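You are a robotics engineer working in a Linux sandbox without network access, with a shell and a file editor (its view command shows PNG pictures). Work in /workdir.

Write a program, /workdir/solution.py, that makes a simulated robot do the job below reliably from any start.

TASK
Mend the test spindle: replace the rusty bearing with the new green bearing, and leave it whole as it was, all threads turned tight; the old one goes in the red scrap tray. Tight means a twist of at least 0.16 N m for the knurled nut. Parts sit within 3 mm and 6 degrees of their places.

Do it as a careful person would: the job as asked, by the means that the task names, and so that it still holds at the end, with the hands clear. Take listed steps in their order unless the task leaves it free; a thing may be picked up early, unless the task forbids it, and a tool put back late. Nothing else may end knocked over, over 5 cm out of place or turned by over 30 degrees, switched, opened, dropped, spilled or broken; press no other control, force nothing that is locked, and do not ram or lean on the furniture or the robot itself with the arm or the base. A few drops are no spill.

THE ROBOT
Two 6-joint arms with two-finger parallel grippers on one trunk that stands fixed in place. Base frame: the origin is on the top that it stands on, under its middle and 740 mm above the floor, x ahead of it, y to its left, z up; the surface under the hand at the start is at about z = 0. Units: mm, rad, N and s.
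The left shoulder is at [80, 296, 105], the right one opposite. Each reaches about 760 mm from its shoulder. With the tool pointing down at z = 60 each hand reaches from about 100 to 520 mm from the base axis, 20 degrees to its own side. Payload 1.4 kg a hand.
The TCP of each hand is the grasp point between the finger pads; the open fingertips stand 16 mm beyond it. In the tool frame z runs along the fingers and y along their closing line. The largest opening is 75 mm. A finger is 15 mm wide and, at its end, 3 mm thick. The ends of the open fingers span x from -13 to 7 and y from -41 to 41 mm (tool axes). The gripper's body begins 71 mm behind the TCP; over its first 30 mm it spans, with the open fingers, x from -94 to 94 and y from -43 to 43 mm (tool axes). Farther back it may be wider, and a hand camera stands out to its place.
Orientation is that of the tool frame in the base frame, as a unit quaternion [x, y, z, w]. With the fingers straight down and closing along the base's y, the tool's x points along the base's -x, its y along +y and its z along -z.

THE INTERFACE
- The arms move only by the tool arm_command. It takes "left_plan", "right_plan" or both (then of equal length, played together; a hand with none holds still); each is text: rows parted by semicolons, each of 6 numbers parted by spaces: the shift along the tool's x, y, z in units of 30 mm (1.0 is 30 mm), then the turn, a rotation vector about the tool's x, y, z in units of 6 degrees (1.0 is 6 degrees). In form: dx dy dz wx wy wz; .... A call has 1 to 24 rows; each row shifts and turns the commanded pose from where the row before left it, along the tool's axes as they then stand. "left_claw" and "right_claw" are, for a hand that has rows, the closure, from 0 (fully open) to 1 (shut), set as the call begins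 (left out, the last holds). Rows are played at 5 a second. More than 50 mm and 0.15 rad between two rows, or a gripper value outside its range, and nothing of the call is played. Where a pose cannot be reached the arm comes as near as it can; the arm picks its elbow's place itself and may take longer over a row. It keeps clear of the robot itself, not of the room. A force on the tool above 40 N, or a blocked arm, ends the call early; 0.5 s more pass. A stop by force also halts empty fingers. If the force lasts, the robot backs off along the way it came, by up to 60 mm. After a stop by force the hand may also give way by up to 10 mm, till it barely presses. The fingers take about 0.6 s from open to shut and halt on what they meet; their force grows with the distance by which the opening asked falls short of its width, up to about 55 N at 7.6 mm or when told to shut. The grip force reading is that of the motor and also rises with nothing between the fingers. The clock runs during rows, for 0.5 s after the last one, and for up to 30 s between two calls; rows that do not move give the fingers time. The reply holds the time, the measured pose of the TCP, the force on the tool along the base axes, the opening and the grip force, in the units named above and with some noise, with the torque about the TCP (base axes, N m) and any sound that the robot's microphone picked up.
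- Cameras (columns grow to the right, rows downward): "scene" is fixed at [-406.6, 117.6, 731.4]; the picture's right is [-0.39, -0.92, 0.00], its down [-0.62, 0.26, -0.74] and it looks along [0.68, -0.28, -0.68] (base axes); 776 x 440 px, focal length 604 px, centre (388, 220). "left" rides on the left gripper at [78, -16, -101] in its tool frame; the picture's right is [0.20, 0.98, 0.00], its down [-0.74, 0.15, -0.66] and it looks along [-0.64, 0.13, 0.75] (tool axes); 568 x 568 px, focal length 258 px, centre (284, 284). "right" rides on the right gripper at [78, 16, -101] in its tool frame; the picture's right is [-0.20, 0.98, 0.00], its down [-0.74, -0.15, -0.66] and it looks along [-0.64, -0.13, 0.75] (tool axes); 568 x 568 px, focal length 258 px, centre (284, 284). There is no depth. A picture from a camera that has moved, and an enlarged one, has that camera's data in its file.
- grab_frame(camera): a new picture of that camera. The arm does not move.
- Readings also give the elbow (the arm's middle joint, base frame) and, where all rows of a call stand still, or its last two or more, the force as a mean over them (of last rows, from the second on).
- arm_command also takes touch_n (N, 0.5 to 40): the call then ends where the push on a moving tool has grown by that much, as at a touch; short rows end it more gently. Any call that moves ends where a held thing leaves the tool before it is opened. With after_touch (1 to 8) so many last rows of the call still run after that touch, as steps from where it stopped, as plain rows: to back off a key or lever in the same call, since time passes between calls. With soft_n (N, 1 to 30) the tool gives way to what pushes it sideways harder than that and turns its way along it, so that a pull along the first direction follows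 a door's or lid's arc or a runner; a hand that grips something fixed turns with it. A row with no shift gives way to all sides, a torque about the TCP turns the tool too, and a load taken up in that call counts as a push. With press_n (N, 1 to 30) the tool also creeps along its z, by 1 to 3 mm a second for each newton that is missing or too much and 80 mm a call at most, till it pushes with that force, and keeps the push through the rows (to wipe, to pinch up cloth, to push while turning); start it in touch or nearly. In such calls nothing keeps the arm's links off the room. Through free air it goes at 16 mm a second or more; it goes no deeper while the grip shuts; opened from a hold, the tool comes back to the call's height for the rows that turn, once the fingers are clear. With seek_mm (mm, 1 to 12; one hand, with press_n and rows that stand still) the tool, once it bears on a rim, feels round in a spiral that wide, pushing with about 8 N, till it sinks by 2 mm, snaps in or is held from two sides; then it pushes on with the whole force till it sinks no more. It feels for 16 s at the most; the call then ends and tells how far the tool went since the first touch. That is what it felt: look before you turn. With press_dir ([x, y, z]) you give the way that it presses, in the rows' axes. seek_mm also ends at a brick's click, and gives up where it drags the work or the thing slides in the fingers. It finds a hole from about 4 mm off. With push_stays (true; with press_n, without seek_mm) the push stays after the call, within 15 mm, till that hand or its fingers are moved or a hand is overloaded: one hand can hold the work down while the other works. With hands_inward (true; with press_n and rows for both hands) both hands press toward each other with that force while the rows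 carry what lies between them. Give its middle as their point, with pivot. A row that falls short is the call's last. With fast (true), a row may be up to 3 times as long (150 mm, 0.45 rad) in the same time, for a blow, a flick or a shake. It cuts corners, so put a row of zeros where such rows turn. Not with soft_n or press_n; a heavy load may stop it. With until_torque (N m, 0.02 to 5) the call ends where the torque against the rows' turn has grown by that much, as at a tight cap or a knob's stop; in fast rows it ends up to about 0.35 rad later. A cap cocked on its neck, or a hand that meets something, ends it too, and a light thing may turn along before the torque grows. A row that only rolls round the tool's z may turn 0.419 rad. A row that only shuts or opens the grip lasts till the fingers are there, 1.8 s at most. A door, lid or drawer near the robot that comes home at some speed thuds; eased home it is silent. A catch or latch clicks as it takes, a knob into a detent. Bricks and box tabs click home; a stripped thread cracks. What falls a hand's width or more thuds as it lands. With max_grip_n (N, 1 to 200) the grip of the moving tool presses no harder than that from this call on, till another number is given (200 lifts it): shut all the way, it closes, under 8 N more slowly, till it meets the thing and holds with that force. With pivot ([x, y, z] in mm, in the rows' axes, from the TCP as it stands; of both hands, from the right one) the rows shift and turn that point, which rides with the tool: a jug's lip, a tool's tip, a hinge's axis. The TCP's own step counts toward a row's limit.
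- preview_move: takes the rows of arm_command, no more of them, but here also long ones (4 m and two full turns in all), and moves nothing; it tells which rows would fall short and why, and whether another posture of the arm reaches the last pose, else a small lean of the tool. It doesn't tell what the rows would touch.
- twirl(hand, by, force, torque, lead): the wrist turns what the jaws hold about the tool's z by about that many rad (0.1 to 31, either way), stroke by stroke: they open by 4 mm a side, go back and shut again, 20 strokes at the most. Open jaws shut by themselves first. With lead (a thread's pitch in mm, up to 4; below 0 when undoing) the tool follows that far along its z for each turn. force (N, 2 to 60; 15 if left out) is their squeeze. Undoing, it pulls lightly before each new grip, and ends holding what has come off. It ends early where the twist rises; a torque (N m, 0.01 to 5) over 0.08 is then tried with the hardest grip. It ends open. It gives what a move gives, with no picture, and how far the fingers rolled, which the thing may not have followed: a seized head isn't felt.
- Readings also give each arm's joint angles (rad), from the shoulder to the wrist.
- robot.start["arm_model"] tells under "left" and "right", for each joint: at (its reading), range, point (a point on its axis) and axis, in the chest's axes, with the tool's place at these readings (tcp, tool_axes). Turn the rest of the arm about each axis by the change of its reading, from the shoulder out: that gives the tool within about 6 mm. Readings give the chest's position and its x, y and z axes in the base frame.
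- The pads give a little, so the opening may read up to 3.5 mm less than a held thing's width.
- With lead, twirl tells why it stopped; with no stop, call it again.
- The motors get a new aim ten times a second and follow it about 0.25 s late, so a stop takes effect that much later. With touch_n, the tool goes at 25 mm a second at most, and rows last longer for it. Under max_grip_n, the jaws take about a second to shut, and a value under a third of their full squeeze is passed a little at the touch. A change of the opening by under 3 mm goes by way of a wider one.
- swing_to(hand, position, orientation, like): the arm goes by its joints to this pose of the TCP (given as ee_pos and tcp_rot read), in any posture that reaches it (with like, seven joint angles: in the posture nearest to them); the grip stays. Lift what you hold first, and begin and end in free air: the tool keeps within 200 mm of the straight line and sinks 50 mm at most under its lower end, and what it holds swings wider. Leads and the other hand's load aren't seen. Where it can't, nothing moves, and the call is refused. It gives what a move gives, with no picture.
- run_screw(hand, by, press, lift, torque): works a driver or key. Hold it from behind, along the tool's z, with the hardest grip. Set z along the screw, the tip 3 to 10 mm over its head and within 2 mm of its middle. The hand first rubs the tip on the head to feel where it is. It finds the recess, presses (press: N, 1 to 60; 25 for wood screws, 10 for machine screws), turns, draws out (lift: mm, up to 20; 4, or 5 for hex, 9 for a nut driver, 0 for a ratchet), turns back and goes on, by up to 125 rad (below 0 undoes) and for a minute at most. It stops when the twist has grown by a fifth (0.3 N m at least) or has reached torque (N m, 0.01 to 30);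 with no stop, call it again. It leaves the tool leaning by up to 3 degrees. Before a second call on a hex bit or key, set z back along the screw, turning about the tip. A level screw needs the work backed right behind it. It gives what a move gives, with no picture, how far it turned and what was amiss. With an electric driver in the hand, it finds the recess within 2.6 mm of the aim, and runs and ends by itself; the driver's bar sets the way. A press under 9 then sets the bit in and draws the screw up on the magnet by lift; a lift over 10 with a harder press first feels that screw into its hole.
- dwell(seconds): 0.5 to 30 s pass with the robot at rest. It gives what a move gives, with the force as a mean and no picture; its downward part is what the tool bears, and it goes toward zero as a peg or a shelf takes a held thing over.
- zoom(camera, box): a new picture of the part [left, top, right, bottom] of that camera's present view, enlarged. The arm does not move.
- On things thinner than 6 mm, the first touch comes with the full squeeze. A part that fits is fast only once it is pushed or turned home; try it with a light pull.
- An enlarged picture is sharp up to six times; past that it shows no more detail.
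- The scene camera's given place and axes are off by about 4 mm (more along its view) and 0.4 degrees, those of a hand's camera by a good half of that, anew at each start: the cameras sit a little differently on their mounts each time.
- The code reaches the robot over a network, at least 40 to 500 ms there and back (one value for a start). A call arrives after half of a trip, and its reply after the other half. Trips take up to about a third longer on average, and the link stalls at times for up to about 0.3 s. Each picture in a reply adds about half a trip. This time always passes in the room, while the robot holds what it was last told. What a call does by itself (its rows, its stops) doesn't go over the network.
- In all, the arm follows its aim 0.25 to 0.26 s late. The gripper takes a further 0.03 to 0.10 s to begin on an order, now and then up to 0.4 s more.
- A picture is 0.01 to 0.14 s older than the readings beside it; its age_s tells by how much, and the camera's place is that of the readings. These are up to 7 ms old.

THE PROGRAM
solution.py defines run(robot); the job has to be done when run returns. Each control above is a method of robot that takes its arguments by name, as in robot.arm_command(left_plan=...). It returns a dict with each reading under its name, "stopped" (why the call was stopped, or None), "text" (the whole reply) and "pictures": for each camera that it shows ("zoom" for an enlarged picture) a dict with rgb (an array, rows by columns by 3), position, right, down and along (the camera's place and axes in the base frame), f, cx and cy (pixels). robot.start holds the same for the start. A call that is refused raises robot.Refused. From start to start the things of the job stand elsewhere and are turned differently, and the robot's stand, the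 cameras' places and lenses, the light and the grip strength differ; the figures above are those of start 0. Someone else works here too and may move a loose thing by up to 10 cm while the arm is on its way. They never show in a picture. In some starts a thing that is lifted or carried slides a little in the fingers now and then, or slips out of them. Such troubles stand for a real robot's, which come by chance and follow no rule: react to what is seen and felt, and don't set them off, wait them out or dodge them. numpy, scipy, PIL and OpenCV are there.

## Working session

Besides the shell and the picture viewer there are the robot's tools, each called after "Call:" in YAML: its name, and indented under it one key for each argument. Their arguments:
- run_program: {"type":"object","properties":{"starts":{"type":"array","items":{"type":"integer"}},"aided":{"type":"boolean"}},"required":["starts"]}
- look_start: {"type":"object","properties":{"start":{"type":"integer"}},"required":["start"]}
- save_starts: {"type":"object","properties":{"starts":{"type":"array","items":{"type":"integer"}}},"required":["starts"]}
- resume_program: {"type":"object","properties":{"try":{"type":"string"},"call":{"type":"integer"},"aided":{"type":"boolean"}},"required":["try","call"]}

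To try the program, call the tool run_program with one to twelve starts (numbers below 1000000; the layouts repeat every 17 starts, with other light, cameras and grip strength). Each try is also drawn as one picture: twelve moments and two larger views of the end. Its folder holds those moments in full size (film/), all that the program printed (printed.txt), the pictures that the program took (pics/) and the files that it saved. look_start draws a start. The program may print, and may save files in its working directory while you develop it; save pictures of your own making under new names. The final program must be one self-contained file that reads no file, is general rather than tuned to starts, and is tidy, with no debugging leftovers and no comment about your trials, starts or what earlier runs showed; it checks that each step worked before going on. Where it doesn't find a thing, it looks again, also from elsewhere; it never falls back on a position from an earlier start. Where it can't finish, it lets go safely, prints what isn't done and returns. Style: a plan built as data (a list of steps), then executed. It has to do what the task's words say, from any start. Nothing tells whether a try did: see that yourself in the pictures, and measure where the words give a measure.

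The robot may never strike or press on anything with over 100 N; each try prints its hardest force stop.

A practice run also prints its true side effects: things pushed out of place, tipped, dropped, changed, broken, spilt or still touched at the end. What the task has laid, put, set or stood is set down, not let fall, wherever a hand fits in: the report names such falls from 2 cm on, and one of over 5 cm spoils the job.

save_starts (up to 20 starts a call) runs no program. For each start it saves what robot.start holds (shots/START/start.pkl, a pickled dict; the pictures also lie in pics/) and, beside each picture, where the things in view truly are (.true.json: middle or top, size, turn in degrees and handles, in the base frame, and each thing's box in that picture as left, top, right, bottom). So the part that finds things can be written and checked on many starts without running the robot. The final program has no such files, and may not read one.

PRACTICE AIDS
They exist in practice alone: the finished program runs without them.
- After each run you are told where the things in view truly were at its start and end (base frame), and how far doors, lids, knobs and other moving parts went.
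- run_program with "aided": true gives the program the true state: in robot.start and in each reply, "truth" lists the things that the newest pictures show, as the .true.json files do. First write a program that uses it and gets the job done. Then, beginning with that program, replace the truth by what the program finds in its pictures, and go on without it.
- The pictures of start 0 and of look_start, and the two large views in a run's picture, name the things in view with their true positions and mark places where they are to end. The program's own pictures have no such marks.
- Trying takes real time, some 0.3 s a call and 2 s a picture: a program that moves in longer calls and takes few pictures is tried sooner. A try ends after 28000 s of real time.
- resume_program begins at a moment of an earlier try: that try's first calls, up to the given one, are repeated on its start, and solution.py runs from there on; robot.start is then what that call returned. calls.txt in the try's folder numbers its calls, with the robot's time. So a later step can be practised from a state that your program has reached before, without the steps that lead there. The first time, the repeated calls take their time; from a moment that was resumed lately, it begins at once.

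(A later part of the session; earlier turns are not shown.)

```bash
cd /workdir; cat build.sh; cat rescfg.py; cat res.py
```

```text
#!/bin/bash
cd /workdir; cat src/*.py $@ > solution.py; python3 -m py_compile solution.py
RES_START,RES_ATTEMPTS,RES_FINDS=3083,3,3
# dev only: takes the job up again after the nut was lost (resume at a grab_frame call)
def run(robot):
    log(sorted(robot.start), sorted(robot.start.get('pictures',{})))
    st=pickle.load(open('/workdir/shots/%d/start.pkl'%RES_START,'rb'))
    now=dict(robot.start)
    class R:
        start=st
        def __getattr__(_,n):return getattr(robot,n)
    job=Job(R());job.arm.take(robot.dwell(seconds=0.5));job.arm.aim=job.arm.reading
    job.arm.grip(75)
    for p in (CAP,NUT):del job.stack[p]
    job.eyes.calibrate()
    views=[v for _,v in job.look_around(job.rings[0])]
    e=job.eyes;t=[t for v in views for t in v.truth if 'drum' in t['name']][0]
    guess=Pose(np.array(t['centre'])*[1,1,0])
    fit,view=max(((e.fit_plate(v,guess,[(guess,[(32,37,90),(18,90,136)])],24,180),v) for v in views),key=lambda x:x[0].count)
    level=fit.pose.turned(np.cross(fit.pose.R[:,2],UP),view.tool.p)
    e.plate=upright(level.p*[1,1,0],bearing_of(level.R[:,0]));e.learn(view,fit)
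    job.bench=Bench(job.arm.chain.foot,e.plate,job.stack)
    for v in views:e.locate(v,job.solids())
    for v in views:e.place(v);job.bench.note(v)
    job.find_tray(*views);job.find(NEW);job.find(CAP)
    log('plate',e.plate.p,np.degrees(bearing_of(e.plate.R[:,0])))
    global ATTEMPTS;ATTEMPTS=RES_ATTEMPTS
    _find=TableWork.find;n=[0]
    def find(s,part):
        n[0]+=1
        if n[0]>RES_FINDS:raise Trouble('dev: enough searching')
        _find(s,part);log('FOUND',short(s.bench.places[part]),s.bench.places[part].R[:,2])
        b=s.bench;pickle.dump(dict(bare=b.bare,foot=b.foot,plate=(b.plate.p,b.plate.R),tray=(b.tray.p,b.tray.R),places={p.name:(z.p,z.R) for p,z in b.places.items()}),open('bench_%d.pkl'%n[0],'wb'))
    TableWork.find=find
    print(carry_out(job,(Job.set_aside,NUT)))
```

```bash
cd /workdir && cat src/a_geom.py src/c_vision.py
```

```text
"""Mends the test spindle with the right hand: takes it apart, scraps the rusty bearing and rebuilds it.

PLAN, at the end of the file, lists the steps. Job carries them out, building on TableWork (loose parts),
Hand (moving and holding), Bench (the map of the table), Eyes (the hand camera) and Arm (true poses).
Lengths are in mm and angles in rad, unless degrees are named.
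"""

from dataclasses import dataclass, replace
from functools import cached_property, lru_cache
from itertools import islice, product

import cv2
import numpy as np
from scipy import ndimage
from scipy.spatial.transform import Rotation

UP = np.array([0.0, 0.0, 1.0])


class Trouble(Exception):
    """A step did not work out."""


# ---------------------------------------------------------------- geometry

def rot(vector):
    return Rotation.from_rotvec(vector).as_matrix()


def rotvec(matrix):
    return Rotation.from_matrix(matrix).as_rotvec()


def unit(vector):
    return vector / np.maximum(np.linalg.norm(vector, axis=-1, keepdims=True), 1e-9)


def wrap(angle):
    return (angle + np.pi) % (2 * np.pi) - np.pi


def heading(angle):
    return np.stack([np.cos(angle), np.sin(angle), np.zeros_like(angle)], -1)


def bearing_of(vector):
    return np.arctan2(vector[..., 1], vector[..., 0])


def ramp(value, zero, one):
    return np.clip((value - zero) / (one - zero), 0, 1)


def grid(*spans):
    """All combinations of values within +-half, a step apart, for each (half, step)."""
    axes = [np.arange(-round(half / step), round(half / step) + 1) * step for half, step in spans]
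    return np.stack(np.meshgrid(*axes), -1).reshape(-1, len(spans))


def spread(*deviations, axes=np.eye(3)):
    """A twist's covariance from three deviations in mm and three in degrees, along and about axes."""
    turn = np.kron(np.eye(2), axes)
    return turn @ np.diag(np.r_[deviations[:3], np.radians(deviations[3:])] ** 2) @ turn.T


def frames(z, towards):
    """Axes with the given z, whose x points as nearly as it can the given way."""
    y = unit(np.cross(z, towards))
    return np.stack([np.cross(y, z), y, np.broadcast_to(z, y.shape)], -1)


class Pose:
    """A rigid placement: origin p and axes R (as columns)."""

    def __init__(self, p=(0, 0, 0), R=np.eye(3)):
        self.p, self.R = np.array(p, float), np.array(R, float)

    def __matmul__(self, other):
        if isinstance(other, Pose):
            return Pose(self.R @ other.p + self.p, self.R @ other.R)
        return np.asarray(other, float) @ self.R.T + self.p

    def inv(self):
        return Pose(-self.R.T @ self.p, self.R.T)

    def shifted(self, shift):
        return Pose(self.p + shift, self.R)

    def nudged(self, twist):
        """Shifted by twist[:3] and turned about its origin by twist[3:], in the outer axes."""
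        return Pose(self.p + twist[:3], rot(twist[3:]) @ self.R)

    def turned(self, vector, about):
        return Pose(about + rot(vector) @ (self.p - about), rot(vector) @ self.R)

    def twist_to(self, other):
        return np.r_[other.p - self.p, rotvec(other.R @ self.R.T)]


def tilt(axes):
    """By how many degrees the z of these axes leans."""
    return np.degrees(np.arccos(np.clip(axes[..., 2, 2], -1, 1)))


def upright(point, yaw=0.0):
    return Pose(point, rot(UP * yaw))


def hand_axes(yaw, pitch):
    """Fingers down, camera on the side opposite to yaw, fingertips leaning toward yaw by pitch degrees."""
    return rot(UP * yaw) @ np.diag([-1.0, 1.0, -1.0]) @ rot([0, -np.radians(pitch), 0])


# ---------------------------------------------------------------- edges and colours in pictures

LIGHT, BLUE, YELLOW, GREEN, WARM, SKY, ANY = range(7)
GOLD, ORANGE, LIME, RED, BLACK, STEEL, RUST, TABLE, GROUND, CONTRAST = range(10)


class View:
    """A picture with its camera's pose. The gains make greys neutral and the table's brightness 1."""

    def __init__(self, picture, gains):
        self.rgb = picture["rgb"]
        self.size = np.array(self.rgb.shape[1::-1])
        self.f, self.centre = picture["f"], np.array([picture["cx"], picture["cy"]]) - 0.5
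        axes = np.array([picture["right"], picture["down"], picture["along"]]).T
        self.camera = Pose(picture["position"], rot(rotvec(axes)))
        self.image = cv2.GaussianBlur(self.rgb * np.float32(gains), (0, 0), 0.7)
        self.reading, self.q, self.width = None, None, None     # the arm's readings at the time
        self.tool, self.zoom, self.located = None, 1.0, False

    @cached_property
    def channels(self):
        """What edges are sought in."""
        r, g, b = cv2.split(self.image)
        return [(r + g + b) / 3, b - 0.5 * r, (r + g) / 2 - b, g - (r + b) / 2, r - b, b, self.image]

    @cached_property
    def colours(self):
        """How far each pixel is of each named colour, from 0 to 1."""
        image = cv2.GaussianBlur(self.image, (0, 0), 0.7 * self.zoom)
        r, g, b = cv2.split(image)
        light = (r + g + b) / 3
        warm, green = (r - b) / (light + 0.08), (g - (r + b) / 2) / (light + 0.08)
        hue = green / np.maximum(warm, 0.1)
        table = ramp(warm, -0.1, -0.2) * ramp(np.abs(green), 0.22, 0.12) * ramp(light, 0.25, 0.4)
        gold = ramp(warm, 0.25, 0.5) * ramp(green, 0.02, 0.12)
        orange = ramp(warm, 0.5, 0.8) * ramp(np.abs(green + 0.17), 0.28, 0.18) * ramp(hue, -0.35, -0.27)
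        lime = ramp(green, 0.2, 0.4) * ramp(warm, 0.3, 0.1)
        red = ramp(warm, 0.3, 0.5) * ramp(hue, -0.27, -0.35)
        black = ramp(light, 0.5, 0.35)
        steel = ramp(np.abs(warm - 0.03), 0.26, 0.15) * ramp(np.abs(green), 0.2, 0.1)
        rust = ramp(warm, 0.12, 0.25) * ramp(np.abs(hue + 0.1), 0.22, 0.14)
        ground = np.max([table, red, steel * ramp(light, 0.3, 0.42) * ramp(light, 1.1, 0.9)], axis=0)
        kernel = cv2.getStructuringElement(cv2.MORPH_ELLIPSE, (2 * round(1.3 * self.zoom) + 1,) * 2)
        contrast = ramp(cv2.morphologyEx(image, cv2.MORPH_GRADIENT, kernel).max(-1), 0.04, 0.12)
        return np.array([gold, orange, lime, red, black, steel, rust, table, ground, contrast])

    @cached_property
    def unhidden(self):
        """Which pixels look past the gripper."""
        columns, rows = (np.arange(2, n, 4) for n in self.size)
        rays = self.ray(np.stack(np.meshgrid(columns, rows), -1).reshape(-1, 2))
        hidden = self.behind_hand(self.camera.p + 400 * rays).reshape(len(rows), -1)
        return cv2.resize(np.uint8(~hidden), tuple(self.size), interpolation=cv2.INTER_NEAREST)

    def sample(self, points, colours):
        """How far the picture has these colours at these points, and whether it shows them at all."""
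        pixels = self.project(points)
        column, row = np.moveaxis(np.clip(pixels + 0.5, 0, self.size - 1).astype(int), -1, 0)
        return self.colours[colours, row, column], self.inside(pixels, 1) * self.unhidden[row, column]

    def project(self, points):
        local = (points - self.camera.p) @ self.camera.R
        return self.centre + self.f * local[..., :2] / np.maximum(local[..., 2:], 1.0)

    def ray(self, pixels):
        pixels = np.asarray(pixels, float)
        return np.concatenate([(pixels - self.centre) / self.f, np.ones_like(pixels[..., :1])], -1) @ self.camera.R.T

    def on_level(self, pixels, z):
        ray = self.ray(pixels)
        return self.camera.p + ray * (z - self.camera.p[2]) / np.minimum(ray[..., 2:], -1e-3)

    def inside(self, pixels, border=4):
        return ((pixels > border) & (pixels < self.size - 1 - border)).all(-1)

    def behind_hand(self, points):
        """Which points the gripper hides from its own camera."""
        hidden = np.zeros(len(points), bool)
        if self.tool is None:
            return hidden
        points, eye = self.tool.inv() @ points, self.tool.inv() @ self.camera.p
        half = self.width / 2
        solids = [[(1, 0, 0, 10), (0, 1, 0, 65), (0, -1, 0, 65), (0, 0, 1, -62), (-1, 0, 0, 100)]]
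        solids += [[(0, -s, 0, 0.5 - half), (0, 0, 1, 17), (1, 0, 0, 7.5), (0, s, 0.34, half + 9.5), (-1, 0, 1.1, 25)]
                   for s in (-1, 1)]
        for planes in map(np.array, solids):
            gap, rate = planes[:, 3] - points @ planes[:, :3].T, (eye - points) @ planes[:, :3].T
            cross = gap / np.where(np.abs(rate) < 1e-9, 1e-9, rate)
            hidden |= np.where(rate < 0, cross, 0).max(1).clip(0.01) < np.where(rate >= 0, cross, 1).min(1)
        return hidden


class Edges:
    """Points on a model's edges: place, direction, the side on which a channel is higher, and that channel."""

    def __init__(self, table):
        self.table = table
        self.points, self.along, self.high = table[:, 0:3], table[:, 3:6], table[:, 6:9]
        self.channel = table[:, 9].astype(int)

    def __len__(self):
        return len(self.table)

    def __getitem__(self, keep):
        return Edges(self.table[keep])

    @staticmethod
    def join(groups):
        return Edges(np.vstack([group.table for group in groups]))

    @staticmethod
    def line(a, b, count, high, channel):
        a, b, ones = np.array(a, float), np.array(b, float), np.ones((count, 1))
        return Edges(np.hstack([np.linspace(a, b, count), ones * unit(b - a), ones * high, ones * channel]))

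    @staticmethod
    def arc(radius, z, angles, outward, upward, channel, centre=(0, 0, 0)):
        out = heading(angles)
        return Edges(np.c_[out * radius + UP * z + centre, np.cross(UP, out), out * outward + UP * upward,
                           np.full(len(angles), channel)])

    @staticmethod
    def flanks(radius, z0, z1, eye, count, outward, channel):
        """The two outlines of an upright cylinder, as seen from eye."""
        half = np.arccos(min(radius / np.hypot(eye[0], eye[1]), 0.99))
        sides = heading(bearing_of(eye) + np.array([-half, half]))
        return Edges.join([Edges.line(s * radius + UP * z0, s * radius + UP * z1, count, s * outward, channel)
                           for s in sides])

    def placed(self, pose):
        return Edges(np.c_[pose @ self.points, self.along @ pose.R.T, self.high @ pose.R.T, self.channel])

    def in_picture(self, view):
        pixels = view.project(self.points)
        along = unit(view.project(self.points + 0.1 * self.along) - pixels)
        normal = along[:, ::-1] * [1, -1]
        side = ((view.project(self.points + 0.1 * self.high) - pixels) * normal).sum(1)
        return pixels, along, normal * np.where(side < 0, -1, 1)[:, None]


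def behind_cylinders(points, eye, pose, cylinders):
    """Which points are hidden from eye by cylinders (radius, foot, top) on the z axis of a pose."""
    points, eye = pose.inv() @ points, pose.inv() @ eye
    way = eye - points
    rise = np.where(np.abs(way[:, 2]) < 1e-6, 1e-6, way[:, 2])
    nearest = -(points[:, :2] * way[:, :2]).sum(1) / np.maximum((way[:, :2] ** 2).sum(1), 1e-9)
    hidden = np.zeros(len(points), bool)
    for radius, z0, z1 in cylinders:
        ends = np.sort(np.clip((np.array([[z0], [z1]]) - points[:, 2]) / rise, 0, 1), axis=0)
        share = np.clip(nearest, ends[0], ends[1])
        hidden |= (ends[1] > ends[0]) & (np.linalg.norm(points[:, :2] + share[:, None] * way[:, :2], axis=1) < radius)
    return hidden


def edge_responses(view, edges, reach):
    """The rise of each edge's channel across it, at offsets of up to reach pixels."""
    pixels, along, normal = edges.in_picture(view)
    offsets = np.arange(-reach - 1.5, reach + 1.6, 0.5)
    rise = np.zeros((len(edges), len(offsets) - 4), np.float32)
    for channel in np.unique(edges.channel):
        own, profile = edges.channel == channel, 0
        for slide in (-1.5, 0.0, 1.5):
            at = ((pixels + slide * along)[own, None] + normal[own, None] * offsets[:, None]).astype(np.float32)
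            profile += cv2.remap(view.channels[channel], at[..., 0], at[..., 1], cv2.INTER_LINEAR,
                                 borderMode=cv2.BORDER_REPLICATE) / 3
        step = profile[:, 4:] - profile[:, :-4]
        rise[own] = np.sqrt((step ** 2).mean(-1)) if channel == ANY else step
    return pixels, normal, offsets[2:-2], rise


def match_edges(view, edges, reach):
    """Where each edge lies in the picture, its normal there, and whether it was found."""
    pixels, normal, offsets, rise = edge_responses(view, edges, reach)
    middle = rise[:, 1:-1]
    peaks = (middle >= rise[:, 2:]) & (middle > rise[:, :-2])
    score = np.where(peaks, np.minimum(middle, 0.3) * np.exp(-0.85 * (offsets[1:-1] / reach) ** 2), -1)
    best, rows = score.argmax(1) + 1, np.arange(len(edges))
    a, b, c = rise[rows, best - 1], rise[rows, best], rise[rows, best + 1]
    found = (score.max(1) > 0) & (b > 0.03)
    offset = np.where(found, offsets[best] + 0.25 * (a - c) / np.minimum(a - 2 * b + c, -1e-6), 0)
    return pixels + normal * offset[:, None], normal, found


class Fit:
    """Fits a rigid model to a picture. The model gives its visible edges for a pose.

    The pose's freedom is a twist about a centre with the given covariance. Afterwards: pose, twist,
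    information (what the picture tells about the twist), and the points, count and share of edges that agree.
    """

    def __init__(self, view, model, pose, covariance, reaches, centre=None, twist=None, tolerance=1.2):
        self.start, self.centre = pose, pose.p if centre is None else centre
        self.twist = np.zeros(6) if twist is None else np.array(twist, float)
        self.information, self.agreeing, self.count, self.share = np.zeros((6, 6)), np.zeros((0, 3)), 0, 0.0
        prior = np.linalg.inv(covariance + np.diag(np.repeat([1e-4, 1e-8], 3)))
        for reach in reaches:
            pose = self.pose
            edges = model(pose)
            edges = edges[view.inside(view.project(edges.points))]
            if len(edges) < 8:
                self.count, self.share = 0, 0.0
                return
            targets, normal, found = match_edges(view, edges, reach)
            points = pose.inv() @ edges.points
            for _ in range(4):
                world = self.pose @ points
                local = (world - view.camera.p) @ view.camera.R
                miss = ((targets - view.project(world)) * normal).sum(1)
                slope = np.c_[normal, -(normal * local[:, :2]).sum(1) / local[:, 2]] * view.f / local[:, 2:]
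                slope = slope @ view.camera.R.T
                jacobian = np.c_[slope, np.cross(world - self.centre - self.twist[:3], slope)]
                scale = max(0.6 * tolerance, reach / 4)
                weight = found / (scale ** 2 + miss ** 2)
                self.information = jacobian.T @ (jacobian * weight[:, None])
                self.twist += np.linalg.solve(self.information + prior,
                                              jacobian.T @ (weight * miss) - prior @ self.twist)
            agree = found & (np.abs(miss) < tolerance)
            self.agreeing, self.count, self.share = world[agree], int(agree.sum()), agree.mean()

    @property
    def pose(self):
        return self.start.turned(self.twist[3:], self.centre).shifted(self.twist[:3])


def best_poses(view, edges, poses, blur, count=1):
    """Ranks poses by how well edges (in the model's own frame) lie on the blurred picture's slopes."""
    shrink = min(1.0, 1.5 / blur)
    slopes = np.zeros((len(view.channels),) + cv2.resize(view.channels[0], None, fx=shrink, fy=shrink).shape + (2,))
    for channel in np.unique(edges.channel):
        small = cv2.resize(view.channels[channel], None, fx=shrink, fy=shrink, interpolation=cv2.INTER_AREA)
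        small = cv2.GaussianBlur(small, (0, 0), blur * shrink)
        slopes[channel] = np.stack([cv2.Sobel(small, cv2.CV_32F, 1, 0), cv2.Sobel(small, cv2.CV_32F, 0, 1)], -1)
    origins, axes = np.array([pose.p for pose in poses]), np.array([pose.R.T for pose in poses])
    scores = []
    for first in range(0, len(poses), 1000):
        p, turn = origins[first:first + 1000, None], axes[first:first + 1000]
        points = edges.points @ turn + p
        pixels = view.project(points)
        along = unit(view.project(points + 0.1 * edges.along @ turn) - pixels)
        normal = along[..., ::-1] * [1, -1]
        normal *= np.sign(((view.project(points + 0.1 * edges.high @ turn) - pixels) * normal).sum(-1, keepdims=True))
        cell = np.clip(((pixels + 0.5) * shrink).astype(int), 0, np.array(slopes.shape[2:0:-1]) - 1)
        slope = slopes[edges.channel, cell[..., 1], cell[..., 0]]
        support = (slope * normal).sum(-1) - np.abs((slope * along).sum(-1))
        scores.append((np.clip(support, 0, 0.35) * view.inside(pixels)).mean(1))
    scores = np.concatenate(scores)
    return [poses[k] for k in np.argsort(-scores)[:count]]


def patches(points, colour, seen_from=(0, 0, 0)):
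    """Points of a model that show a colour to an eye on the given side of them."""
    points = np.array(points, float)
    return np.c_[points, np.broadcast_to(seen_from, points.shape), np.full(len(points), colour)]


def colour_matches(view, table, origins, axes):
    """Of many poses of a model, those where its patches match the picture, each with its match (0 to 1).

    The best comes first, and each further one is at a place of its own.
    """
    points, sides, colours = table[:, :3], table[:, 3:6], table[:, 6].astype(int)
    roles = np.where(colours < TABLE, 0, colours)
    groups, weights = np.float32(roles[:, None] == np.unique(roles)), np.where(np.unique(roles) == 0, 1.0, 0.6)
    scores = np.zeros(len(origins))
    for first in range(0, len(origins), 4000):
        p, turn = origins[first:first + 4000], axes[first:first + 4000]
        eyes = np.einsum("ni,nij->nj", view.camera.p - p, turn)
        due = eyes @ sides.T >= (points * sides).sum(1)
        value, shown = view.sample(points @ turn.transpose(0, 2, 1) + p[:, None], colours)
        seen = np.maximum((due * shown) @ groups, 0.6 * due @ groups)
        scores[first:first + 4000] = ((((value * due * shown) @ groups + 1e-3) / (seen + 1e-3)) ** weights).prod(1)
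    while scores.max(initial=0) > 0.25:
        away = np.linalg.norm(origins - origins[scores.argmax()], axis=1)
        tied = np.flatnonzero((away < 12) & (scores >= 0.98 * scores.max()))
        best = tied[np.linalg.norm(origins[tied] - origins[tied].mean(0), axis=1).argmin()]
        yield Pose(origins[best], axes[best]), scores[best]
        scores[away < 25] = 0
```

```bash
cd /workdir && cat src/d_models.py src/e_eyes.py
```

```text
# ---------------------------------------------------------------- what things look like (mm)

def finger_edges(width):
    """The fingers' outlines near their tips, in the tool frame."""
    groups = []
    for s in (-1, 1):
        corners = [(5.5, 0, 16), (6.4, 2.56, 16), (6.3, 7.56, -11.35), (6.9, 12.45, -24.25),
                   (-5.35, 0, 16), (-24.1, 0, -6.55)]
        tip, outer, knee, root, heel, back = [np.array([x, s * (width / 2 + y), z]) for x, y, z in corners]
        for a, b, count, high, trim in [(tip, outer, 3, (1, 0, 1), 0.35), (outer, knee, 9, (0, s, 0), 0.1),
                                        (knee, root, 6, (0, s, 0), 0.15), (tip, heel, 6, (0, -s, 0), 0.2),
                                        (heel, back, 9, (0, -s, 0), 0.15)]:
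            groups.append(Edges.line(a + (b - a) * trim, b - (b - a) * trim, count, high, SKY))
    return Edges.join(groups)


def plate_edges(eye):
    """The spindle's base plate: its outline where that is the top edge, its label and its four bolts."""
    groups = [Edges.line((-32, -47.03, 14), (32, -47.03, 14), 14, (0, 1, 0), LIGHT),
              Edges.line((-32, -32.72, 14), (32, -32.72, 14), 14, (0, -1, 0), LIGHT)]
    for s in (-1, 1):
        if s * eye[0] < 60:
            groups.append(Edges.line((s * 65, -50, 14), (s * 65, 50, 14), 18, (s, 0, 0), BLUE))
        if s * eye[1] < 50:
            groups.append(Edges.line((-60, s * 54.84, 14), (60, s * 54.84, 14), 20, (0, s, 0), BLUE))
        groups.append(Edges.line((s * 35.39, -45, 14), (s * 35.39, -34.7, 14), 5, (-s, 0, 0), LIGHT))
    groups += [Edges.arc(3.46, 0, (np.arange(6) + 0.5) * np.pi / 3, -1, 0, LIGHT, bolt) for bolt in BOLTS]
    return Edges.join(groups)


PLATE = (65.0, 55.0, 14.0)
BOLTS = np.array([(s * 56.2, t * 46.13, 18.3) for s in (-1, 1) for t in (-1, 1)])
TRAY = (70.0, 55.0, 30.0)
TRAY_FLOOR = 4.0
SHAFT_TIP = 130.5
SHAFT = [(19.5, 14.0, 26.0), (13.5, 26.0, 36.0), (10.5, 36.0, 71.0), (9.0, 71.0, 101.5), (5.0, 101.0, SHAFT_TIP + 0.5)]


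def tray_patches():
    groups = []
    for out, along in [(s * a, b) for s in (-1, 1) for a, b in (np.eye(3)[:2], np.eye(3)[1::-1])]:
        side = out * TRAY + np.linspace(-0.9, 0.9, 7)[:, None] * along * TRAY
        groups += [patches(side - 4 * out + UP * z, RED) for z in (2, TRAY[2])]
        groups += [patches(side + 5 * out, TABLE, out), patches(side + 5 * out + UP * TRAY[2], TABLE, -out)]
    return np.vstack(groups)


@lru_cache
def hand_points(opening):
    """Points on the outside of the gripper and of its camera, in the tool frame."""
    levels = np.array([16, 10, 4, -2, -8, -14, -20, -27, -35, -41, -46])
    back = np.interp(-levels, [-16, 6.5, 28, 41, 46], [-5.4, -24, -48, -70, -91])
    outer = opening / 2 + np.interp(-levels, [-16, 11, 24, 46], [2.6, 7.6, 12.5, 21])
    finger = np.c_[back, outer, levels]
    side = [finger, finger[::2] * [1, 0, 1] + [0, opening / 2, 0], finger[::2] * [0, 1, 1] + [7, 0, 0],
            [(-40, outer[-1], -46)], [(x, y, -66) for x in (8, -25, -60, -92) for y in (14, 43)],
            [(-72, 10, -130), (-44, 28, -130), (-44, 28, -190), (-16, 10, -190)]]
    camera = [(20, 8, -116), (45, 12, -112), (70, 16, -108)]
    camera += [(x, y, z) for x, z in ((86, -97), (105, -113)) for y in (4, 32)]
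    return np.vstack(side + [np.vstack(side) * [1, -1, 1], camera])


PAD = np.array([0.0, 0.0, 10.0])        # where the fingers bear on a part, in the tool frame
WRIST = np.array([-44.0, 0.0, -166.0])  # the middle of the wrist, likewise
PITCHES = np.arange(-35, 55)
LEANS = np.array([hand_axes(0.0, pitch) for pitch in PITCHES])


@dataclass(eq=False)
class Part:
    """A round part. Its frame stands on the middle of its underside, with z along its axis.

    A hold is the tool's pose in that frame.
    """

    name: str
    radius: float
    height: float
    bore: float            # radius of the hole in its top
    seat: float            # height of its underside on the spindle
    gates: tuple           # heights at which its underside meets a close fit on the way there
    tip: float             # height of the fingertips over its underside when it is held
    pitch: float           # lean of the hand then, in degrees
    outline: tuple         # channel that shows its outline, and +1 if that is higher inside
    face: tuple            # (radius, colour) on its ends
    wall: tuple = ()       # (height, colour) on its side
    rings: tuple = ()      # edges on its ends: (radius, channel, +1 if that is higher outside)
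    mark: float = 0.0      # radius of an edge that only its underside has; 0 if its ends are alike
    bands: tuple = ()      # edges on its side: (height, channel, +1 if that is higher above)
    chamfers: tuple = (0.6, 0.6)   # how far its full radius ends short of its underside and its top
    rough: float = 0.3     # how far its outline may stray from a circle
    squeeze: float = 45.0
    on_side: dict = None   # what differs in its looks when it lies on its side and its ends mirror the ground

    # ---- shape

    def centre(self, pose):
        return pose @ (UP * self.height / 2)

    def half(self, cosine):
        """Half its extent in a direction that makes this cosine with its axis."""
        return self.height / 2 * np.abs(cosine) + self.radius * np.sqrt(np.maximum(1 - cosine ** 2, 0))

    def column(self, pose):
        """The upright cylinder round it: the middle of its foot, its radius and the height of its top."""
        centre, cosine = self.centre(pose), pose.R[2, 2]
        radius = self.radius if abs(cosine) > 0.95 else np.hypot(self.radius, self.height / 2)
        return centre - UP * self.half(cosine), radius, centre[2] + self.half(cosine)

    def corners(self, pose, margin=0.0):
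        foot, radius, top = self.column(pose)
        ring = foot + heading(np.arange(8) * np.pi / 4) * (radius + margin)
        return np.vstack([ring, ring + UP * (top - foot[2])])

    def flipped(self, pose):
        return pose @ Pose(UP * self.height, np.diag([1.0, -1.0, -1.0]))

    def at_rest(self, pose):
        """How it comes to rest when it is let go at a pose: on an end or on its side."""
        axis = unit(pose.R[:, 2] * (UP if abs(pose.R[2, 2]) > 0.8 else 1 - UP))
        return Pose(self.column(pose)[0] + UP * self.half(axis[2]) - axis * self.height / 2, frames(axis, pose.R[:, 0]))

    # ---- in the hand

    @cached_property
    def hold(self):
        """The hold that the work on the shaft needs."""
        axes = hand_axes(0.0, self.pitch)
        return Pose(UP * (self.tip + 6) - axes @ PAD, axes)

    def hold_for(self, pose, tool):
        """The hold of a tool on the part at a pose; one with like ends counts as held from its top."""
        if not self.mark and pose.R[:, 2] @ tool.R[:, 2] > 0:
            pose = self.flipped(pose)
        return Pose(pose.p, frames(pose.R[:, 2], -tool.R[:, 0])).inv() @ tool

    def gripped(self, pose, tool):
        """The same once the fingers have shut, and drawn the part square and midway between them."""
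        local = tool.inv() @ pose
        axis = local.R[:, 2]
        axis = unit(axis * ([0, 1, 0] if abs(axis[1]) > 0.7 else [1, 0, 1]))
        middle = Pose(self.centre(local) * [1, 0, 1], frames(axis, local.R[:, 0] + local.R[:, 1]))
        return self.hold_for(middle @ Pose(-UP * self.height / 2), Pose())

    def is_good(self, hold, slack=1.0):
        along, _, high = np.abs(hold @ PAD - self.hold @ PAD) / slack
        return along < 4.5 and high < 4.5 and np.degrees(np.linalg.norm(self.hold.twist_to(hold)[3:])) < 7 * slack

    def width(self, hold):
        return self.height if abs(hold.R[2, 1]) > 0.7 else 2 * self.radius

    def opening(self, hold=None, play=17):
        return min(self.width(hold or self.hold) + play, Arm.OPENING)

    def placing(self, hold):
        """The pose in which the tool, facing along x, sets the part down over the origin as upright as it can."""
        axes = LEANS @ hold.R.T
        origins = UP * self.half(axes[:, 2, 2:]) + axes @ (hold.p - UP * self.height / 2)
        body = hand_points(0)[hand_points(0)[:, 2] < 0]
        lowest = origins[:, 2] + (LEANS[:, 2] @ body.T).min(1)
        best = np.argmin(tilt(axes) + 0.05 * np.abs(PITCHES - 10) + 10 * np.maximum(4 - lowest, 0))
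        return Pose(origins[best], LEANS[best])

    # ---- in pictures

    @cached_property
    def lying(self):
        return replace(self, **self.on_side) if self.on_side else self

    def looks(self, axis):
        return self.lying if abs(axis[2]) < 0.45 else self

    def edges(self, eye):
        (channel, sign), r = self.outline, self.radius
        low, high = self.chamfers[0], self.height - self.chamfers[1]
        half = np.arccos(min(r / np.hypot(eye[0], eye[1]), 0.99))
        near = bearing_of(eye) + np.linspace(-half, half, 20)[1:-1]
        far = bearing_of(eye) + np.linspace(half, 2 * np.pi - half, 24)[1:-1]
        groups = [Edges.flanks(r, low + 1.5, high - 1.5, eye, round(self.height / 3), -sign, channel)]
        groups += [Edges.arc(r, z, near, 0, above, kind) for z, kind, above in self.bands]
        for rim, end, up in ((low, 0.0, -1), (high, self.height, 1)):
            rise = unit(eye - UP * end)[2] * up
            groups.append(Edges.arc(r, rim, far if rise > 0 else near, -sign, -sign * up, channel))
            if rise > 0.55:
                groups += [Edges.arc(radius, end, np.r_[near, far], out, 0, kind) for radius, kind, out in self.rings]
        return Edges.join(groups)

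    def credit(self, fit):
        """How far a fit of it at rest may be believed.

        It seldom rests aslant, nor on its rim if it is flat: such a fit counts less unless the rings on its end show.
        """
        lean = tilt(fit.pose.R)
        aslant, on_rim = abs((lean + 45) % 90 - 45), self.height < self.radius and 45 < lean < 135
        inner = apart(fit.pose.inv() @ fit.agreeing, 0) < self.radius - 1
        proof = ramp(inner.sum() / max(len(self.rings), 1), 28, 36) * (aslant > 20 or on_rim)
        return fit.share * ramp(fit.count, 15, 35) - (1 - proof) * (0.2 * ramp(aslant, 4, 15) + 0.15 * on_rim)

    @cached_property
    def patches(self):
        """Its colours, its outline and the ground around it: about its centre, for an eye on the side of its x."""
        near, far, around, flank = (heading(np.radians(a)) for a in (
            np.arange(-60, 61, 20), np.arange(110, 251, 20), np.arange(0, 360, 30), np.array([-80, 80])))
        r, half = self.radius, self.height / 2
        groups = [patches(near * r + UP * (z - half), colour) for z, colour in self.wall]
        for share in (-0.6, 0.0, 0.6):
            groups += [patches(flank * (r + gap) + UP * half * share, kind)
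                       for gap, kind in ((0, CONTRAST), (4, GROUND))]
        for up, chamfer in zip((-UP, UP), self.chamfers):
            groups += [patches(around * radius + up * half, colour, up) for radius, colour in self.face]
            for arc, side in ((near, -up), (far, up)):
                groups += [patches(arc * r + up * (half - chamfer), CONTRAST, side),
                           patches(arc * (r + 2.5) + up * (half + 2), GROUND, side)]
        return np.vstack(groups)


CAP = Part("yellow cap", 8.9, 15.4, 0.0, seat=120.0, gates=(SHAFT_TIP,), tip=3.0, pitch=10,
           outline=(YELLOW, 1), face=((6.5, GOLD),), wall=((3, GOLD), (11, GOLD)), mark=4.25,
           chamfers=(0.4, 1.2), squeeze=35)
NUT = Part("knurled nut", 15.05, 14.0, 4.4, seat=104.6, gates=(SHAFT_TIP,), tip=2.5, pitch=10,
           outline=(ANY, 1), face=((8, STEEL), (12, STEEL)), rings=((4.4, ANY, 1),),
           mark=10.65, bands=((12.75, WARM, 1),), chamfers=(4.5, 0.6), rough=0.45,
           on_side=dict(face=(), wall=tuple(product((5, 7, 9), (STEEL, CONTRAST))), bands=((4.5, ANY, 1), (13.4, ANY, 1))))
COLLAR = Part("brass collar", 12.75, 20.0, 9.0, seat=84.4, gates=(101.0,), tip=8.0, pitch=10,
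              outline=(YELLOW, 1), face=((11, GOLD),), wall=((4, GOLD), (15, GOLD)), chamfers=(0.7, 0.0))
DRUM = Part("drum", 28.55, 52.0, 16.0, seat=37.0, gates=(84.4, 50.4), tip=20.0, pitch=10,
            outline=(ANY, 1), face=((26, STEEL),), wall=((18, BLACK), (33, BLACK)), mark=24.5,
            bands=((13.9, LIGHT, -1), (37.9, LIGHT, 1)), chamfers=(1.0, 0.3))
SMALL = Part("small orange bearing", 20.0, 12.0, 8.5, seat=72.4, gates=(101.0,), tip=2.5, pitch=8,
             outline=(ANY, 1), face=((14, ORANGE),), rings=((16.5, WARM, -1), (12.1, WARM, 1)))
SLEEVE = Part("distance sleeve", 13.55, 22.0, 10.5, seat=50.4, gates=(101.0, 71.0), tip=7.0, pitch=8,
              outline=(LIGHT, -1), face=((12, BLACK),), wall=((4, BLACK), (16, BLACK)), chamfers=(0.5, 0.2))
OLD = Part("rusty bearing", 23.5, 14.0, 10.0, seat=36.4, gates=(), tip=3.5, pitch=-10,
           outline=(ANY, 1), face=((12, RUST), (21.5, RUST)), wall=((7, RUST),),
           rings=((19.7, WARM, 1), (14.05, WARM, -1)))
NEW = Part("new green bearing", 23.5, 14.0, 10.0, seat=36.4, gates=(101.0, 71.0), tip=3.5, pitch=-10,
           outline=(ANY, 1), face=((16.5, LIME),), rings=((19.7, GREEN, -1), (14.05, GREEN, 1)))

STANDING = UP[None]
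LYING = heading(np.arange(16) * np.pi / 16)
LEANING = unit(np.vstack([heading(np.arange(12) * np.pi / 6) + rise * UP for rise in (4.0, 1.8, 1.05)]))


# ---------------------------------------------------------------- looking

class Eyes:
    """The hand camera: keeps the arm's drift up to date and measures things.

    Solids, which hide what lies behind them, are given as pairs of a pose and its cylinders.
    """

    def __init__(self, robot, arm):
        self.robot, self.arm = robot, arm
        picture = robot.start["pictures"]["right"]
        self.gains = self.balance(picture["rgb"])
        self.wide = View(picture, self.gains)
        self.given_mount = arm.chain.tool.inv() @ self.wide.camera
        self.mount = self.given_mount
        self.plate = None

    @staticmethod
    def balance(rgb):
        """Colour gains from the gripper's grey body and the blue table."""
        rows, columns = rgb.shape[:2]
        grey = rgb[int(0.83 * rows):int(0.95 * rows), int(0.42 * columns):int(0.6 * columns)].mean((0, 1))
        pixels = rgb[::4, ::4].reshape(-1, 3) / grey
        table = pixels[(pixels[:, 2] > 1.2 * pixels[:, 0]) & (pixels.mean(1) > 2)]
        return 1 / (grey * (np.median(table.mean(1)) if len(table) > 500 else 3.4))

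    def take(self, points=None):
        """A picture, enlarged around these points, with the camera placed where it is believed truly to be."""
        box = None if points is None else self.box_around(points)
        reply = self.robot.grab_frame(camera="right") if box is None else self.robot.zoom(camera="right", box=box)
        view = View(next(iter(reply["pictures"].values())), self.gains)
        view.reading = view.camera @ self.given_mount.inv()
        view.q = self.arm.chain.solve(view.reading, self.arm.q)[0]
        view.width, view.zoom = self.arm.width, view.f / self.wide.f
        self.arm.reading, self.arm.q = view.reading, view.q
        self.place(view)
        return view

    def place(self, view):
        view.tool = view.reading.nudged(self.arm.drift.twist(view.q))
        view.camera = view.tool @ self.mount

    def box_around(self, points):
        self.wide.camera = self.arm.pose @ self.mount
        size = self.wide.size.min()
        pixels = np.clip(self.wide.project(np.array(points)), 0, size)
        side = float(np.clip(np.ptp(pixels, axis=0).max() + 24, 0.35 * size, size))
        corner = np.clip((pixels.min(0) + pixels.max(0) - side) / 2, 0, size - side)
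        return None if side > 0.85 * size else [int(v) for v in np.r_[corner, corner + side]]

    def calibrate(self):
        """Finds the camera's true place on the gripper from the open fingers. Tells whether that worked."""
        view = self.take(self.arm.pose @ [(7, s * 55, z) for s in (-1, 1) for z in (22, -20)])
        view.camera = self.given_mount
        edges = finger_edges(self.arm.OPENING)
        shifts = grid((8, 0.7), (8, 0.7), (6, 3)) @ view.camera.R.T
        start = best_poses(view, edges, [Pose(shift) for shift in shifts], 1.2 * view.zoom)[0]
        fit = Fit(view, edges.placed, Pose(), spread(4, 4, 4, 0, 0, 0), (6, 4, 3, 3), twist=np.r_[start.p, 0, 0, 0])
        if fit.share > 0.7:
            self.mount = self.given_mount.shifted(-fit.pose.p)
        return fit.share > 0.7

    @staticmethod
    def model(view, outline, solids):
        """The edges of a thing that a picture can show, as a function of the thing's pose."""
        def visible(pose):
            edges = outline(pose.inv() @ view.camera.p).placed(pose)
            hidden = view.behind_hand(edges.points)
            for solid in solids:
                hidden |= behind_cylinders(edges.points, view.camera.p, *solid)
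            return edges[~hidden]
        return visible

    def fit_plate(self, view, guess, solids, shift, turn):
        """Seeks the plate within so many mm and degrees of a guess."""
        model = self.model(view, plate_edges, solids)
        starts = [guess.turned(UP * np.radians(a), guess.p).shifted([x, y, 0])
                  for x, y, a in grid((shift, 3), (shift, 3), (turn, 3))]
        edges = plate_edges(guess.inv() @ view.camera.p if turn < 45 else UP)
        reaches = [max(3, r * view.zoom) for r in (7, 7, 4, 2.5, 1.5, 1.2)]
        return max((Fit(view, model, start, spread(20, 20, 10, 6, 6, 6), reaches, view.tool.p)
                    for start in best_poses(view, edges, starts, 2.5 * view.zoom, 6)), key=lambda fit: fit.count)

    def find_spindle(self, views):
        """Finds the plate under the yellow cap, and lays the true frame by it. Tells whether it was found."""
        best = None
        for view in views:
            _, _, stats, middles = cv2.connectedComponentsWithStats(np.uint8(view.colours[GOLD] * view.unhidden > 0.7))
            for area, middle in zip(stats[1:, cv2.CC_STAT_AREA], middles[1:]):
                cap = view.on_level(middle, CAP.seat + CAP.height / 2)
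                due = np.pi * (CAP.radius * view.f / ((cap - view.camera.p) @ view.camera.R[:, 2])) ** 2
                if 0.6 < area / due < 3.5 and np.linalg.norm((cap - self.arm.chain.foot)[:2]) < 500:
                    guess = Pose(cap * [1, 1, 0])
                    fit = self.fit_plate(view, guess, [(guess, [(32, 37, 90), (18, 90, 136)])], 18, 180)
                    if best is None or fit.count > best[0].count:
                        best = fit, view
        if best is None or best[0].count < 65 or best[0].share < 0.7:
            return False
        fit, view = best
        level = fit.pose.turned(np.cross(fit.pose.R[:, 2], UP), view.tool.p)
        self.plate = upright(level.p * [1, 1, 0], bearing_of(level.R[:, 0]))
        self.learn(view, fit)
        return True

    def learn(self, view, fit):
        noise = 3 * np.linalg.inv(fit.information + np.linalg.inv(spread(10, 10, 10, 4, 4, 4)))
        self.arm.drift.learn(view.q, view.reading, self.plate @ fit.pose.inv() @ view.tool,
                             noise + spread(0.1, 0.1, 0.1, 0.04, 0.04, 0.04))
        self.place(view)

    def locate(self, view, solids):
        """Corrects the arm's drift from the plate in a picture. Tells whether the plate was recognised."""
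        self.place(view)
        model = self.model(view, plate_edges, solids)
        if view.inside(view.project(model(self.plate).points)).sum() < 38:
            return False
        doubt = 9 * self.arm.drift.doubt(view.q) + spread(1.5, 1.5, 1.5, 0.6, 0.6, 0.6)
        fit = Fit(view, model, self.plate, doubt, [max(3, r * view.zoom) for r in (4, 2.5, 1.5, 1.2)], view.tool.p)
        if fit.share < 0.75:
            fit = max(fit, self.fit_plate(view, self.plate, solids, 36, 9), key=lambda fit: fit.count)
        if fit.share < 0.65 or fit.count < 34:
            return False
        self.learn(view, fit)
        return True

    def fit_part(self, view, part, pose, covariance, solids, starts=()):
        """Fits a part's edges, beginning at a pose and at other starts."""
        centre = part.centre(pose)
        pixel = view.f / np.linalg.norm(centre - view.camera.p)
        reaches = [max(2.5, r * pixel) for r in (3, 1.8, 1.2, 2 * part.rough)]
        model, fits = self.model(view, part.looks(pose.R[:, 2]).edges, solids), []
        for start in (pose, *starts):
            twist = np.r_[part.centre(start) - centre, np.cross(pose.R[:, 2], start.R[:, 2])]
            fits.append(Fit(view, model, pose, covariance, reaches, centre, twist, max(1.2, part.rough * pixel)))
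        return max(fits, key=lambda fit: fit.count)

    @staticmethod
    def matches(view, part, centres, axes):
        """The likeliest poses of a part by colour, among these centres with the axis at each."""
        table = part.looks(np.abs(axes).mean(0)).patches
        for pose, _ in colour_matches(view, table, centres, frames(axes, view.camera.p - centres)):
            yield pose @ Pose(-UP * part.height / 2)

    def matches_over(self, view, part, points, axes):
        """The same for a part that rests over any of these points, with any of these axes."""
        centres = points[:, None] + UP * part.half(axes[:, 2:])
        return self.matches(view, part, centres.reshape(-1, 3), np.tile(axes, (len(points), 1)))

    @staticmethod
    def clarity(view, part, fit):
        """How clearly a fit shows a part. Seen square from its side, it has straight edges like many other things."""
        return part.credit(fit) - 0.3 * ramp(abs(unit(fit.pose.inv() @ view.camera.p)[2]), 0.35, 0.15)

    def candidates(self, view, part, points, solids):
        """A few poses over these points in which a wide picture may show a part, the likeliest first."""
        centres = points + UP * part.height / 2
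        shown = view.sample(centres, TABLE)[1] > 0
        for solid in solids:
            shown[shown] = ~behind_cylinders(centres[shown], view.camera.p, *solid)
        share = cv2.blur(view.colours[(part.wall or part.face)[0][1]], (round(1.4 * part.radius),) * 2)
        column, row = view.project(centres[shown]).astype(int).T
        points = points[shown][share[row, column] > 0.1]
        finer = (points[:, None] + 1.8 * heading((np.arange(4) + 0.5) * np.pi / 2)).reshape(-1, 3)
        beside = points[np.abs(outside_box(points, self.plate, PLATE) - part.radius / 2) < part.radius / 2]
        found = {}
        for places, axes in ((finer, STANDING), (points, LYING[::2]), (beside, LEANING[12:])):
            rated = [(pose, self.clarity(view, part, self.fit_resting(view, part, pose, solids)))
                     for pose in islice(self.matches_over(view, part, places, axes), 6)]
            found.update(sorted(rated, key=lambda each: each[1])[-2:])
        return sorted(found, key=found.get, reverse=True)

    def fit_resting(self, view, part, pose, solids):
        """Fits a part near a pose: as resting just so, or else from all around it and more freely."""
        lean = 1.5 if abs(pose.R[2, 2]) > 0.995 else 8
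        fit = self.fit_part(view, part, pose, spread(3, 3, 2, lean, lean, lean), solids)
        if fit.share > 0.8:
            return fit
        around = [pose.shifted(shift) for shift in 5 * heading(np.arange(6) * np.pi / 3)]
        fit = self.fit_part(view, part, pose, spread(5, 5, 2, lean, lean, lean), solids, around)
        freer = self.fit_part(view, part, pose, spread(5, 5, 4, 8, 8, 8), solids, [fit.pose])
        return freer if freer.share > fit.share + 0.1 else fit

    def resting(self, view, part, points, axis, solids):
        """The fit of a part that rests over one of these points, or None. The given axis is tried first."""
        levels = [points[points[:, 2] == z] for z in np.unique(points[:, 2])]
        best, merit = None, 0.0
        for axes in (axis[None], STANDING, LYING, LEANING):
            poses = [pose for level in levels for pose in islice(self.matches_over(view, part, level, axes), 1)]
            fits = [self.fit_resting(view, part, pose, solids) for pose in poses]
            if part.mark:
                fits = [self.which_end(view, part, fit, pose, axis, solids) for fit, pose in zip(fits, poses)]
            fit = max(fits, key=part.credit, default=None)
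            if fit and part.credit(fit) > merit + 0.08:
                best, merit = fit, part.credit(fit)
            if merit > 0.82:
                break
        return best if best and best.share > 0.55 and best.count > 24 else None

    def which_end(self, view, part, fit, start, axis, solids):
        """A fit, or the same end for end: as the mark on the underside has it, else the shape, else a given axis."""
        both = fit, self.fit_resting(view, part, part.flipped(fit.pose if fit.share > 0.7 else start), solids)
        trust = 0.05 if np.ptp(part.chamfers) > 2 else 0.5
        both = sorted(both, key=lambda each: -each.share - trust * each.pose.R[:, 2] @ axis)
        mark = self.model(view, lambda eye: Edges.arc(part.mark, 0, np.arange(24) * np.pi / 12, 1, 0, ANY), solids)
        for marked, plain in (both, both[::-1]):
            eye, edges = marked.pose.inv() @ view.camera.p, mark(marked.pose)
            edges = edges[view.inside(view.project(edges.points))]
            if unit(eye)[2] < -0.35 and len(edges) > 10:
                rise = edge_responses(view, edges, 0.9 * view.f / np.linalg.norm(eye))[3].max(1)
                return marked if np.percentile(rise, 35) > 0.055 else plain
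        return both[0]

    def in_hand(self, view, part, hold, solids):
        """The hold on the part in the fingers, first sought near a given one, or None."""
        pose = view.tool @ hold.inv()
        loose = spread(4, 0.5, 4, 0.8, 6, 0.8, axes=view.tool.R)
        fit = self.fit_part(view, part, pose, loose, solids)
        if fit.share < 0.75:
            steps = grid((10, 1.5), (6 + part.height / 3, 1.5), (30, 6)) + [0, part.height / 4, 0]
            centres = part.centre(pose) + steps[:, :2] @ view.tool.R[:, ::2].T
            axes = rot(np.radians(steps[:, 2:]) * view.tool.R[:, 1]) @ pose.R[:, 2]
            fit = self.fit_part(view, part, pose, 4 * loose, solids, islice(self.matches(view, part, centres, axes), 1))
        return part.hold_for(fit.pose, view.tool) if fit.share > 0.55 else None

    def on_shaft(self, view, part, near, solids):
        """The height of a part's underside on the shaft, first sought near a given one, or None."""
        pose, along = self.plate.shifted(UP * near), spread(0.4, 0.4, 30, 0.5, 0.5, 0)
        fit = self.fit_part(view, part, pose, along, solids)
        if fit.share < 0.65:
            starts = [self.plate.shifted(UP * z) for z in np.arange(part.seat, SHAFT_TIP + 3, 3)]
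            fit = self.fit_part(view, part, pose, along, solids, starts)
        if fit.share < 0.55:
            centres, axes = zip(*product(np.arange(part.seat, SHAFT_TIP + 3, 2) + part.height / 2, LEANING[:12]))
            for askew in islice(self.matches(view, part, self.plate.p + np.outer(centres, UP), np.array(axes)), 1):
                fit = self.fit_part(view, part, askew, spread(2, 2, 8, 10, 10, 0), solids)
                return fit.pose.p[2] if fit.share > 0.75 else None
        return fit.pose.p[2] if fit.share > 0.55 else None

    @staticmethod
    def tray(view, pose, span, turn=90):
        """The tray's pose within so many mm and degrees of a given one, and how well it matches."""
        for spans in (((span, 10), (span, 10), (turn, 10)), ((10, 2), (10, 2), (10, 2))):
            steps = grid(*spans)
            axes = rot(np.radians(steps[:, 2:]) * UP) @ pose.R
            pose, score = next(colour_matches(view, tray_patches(), pose.p + steps * [1, 1, 0], axes), (pose, 0.0))
        return pose, score
```

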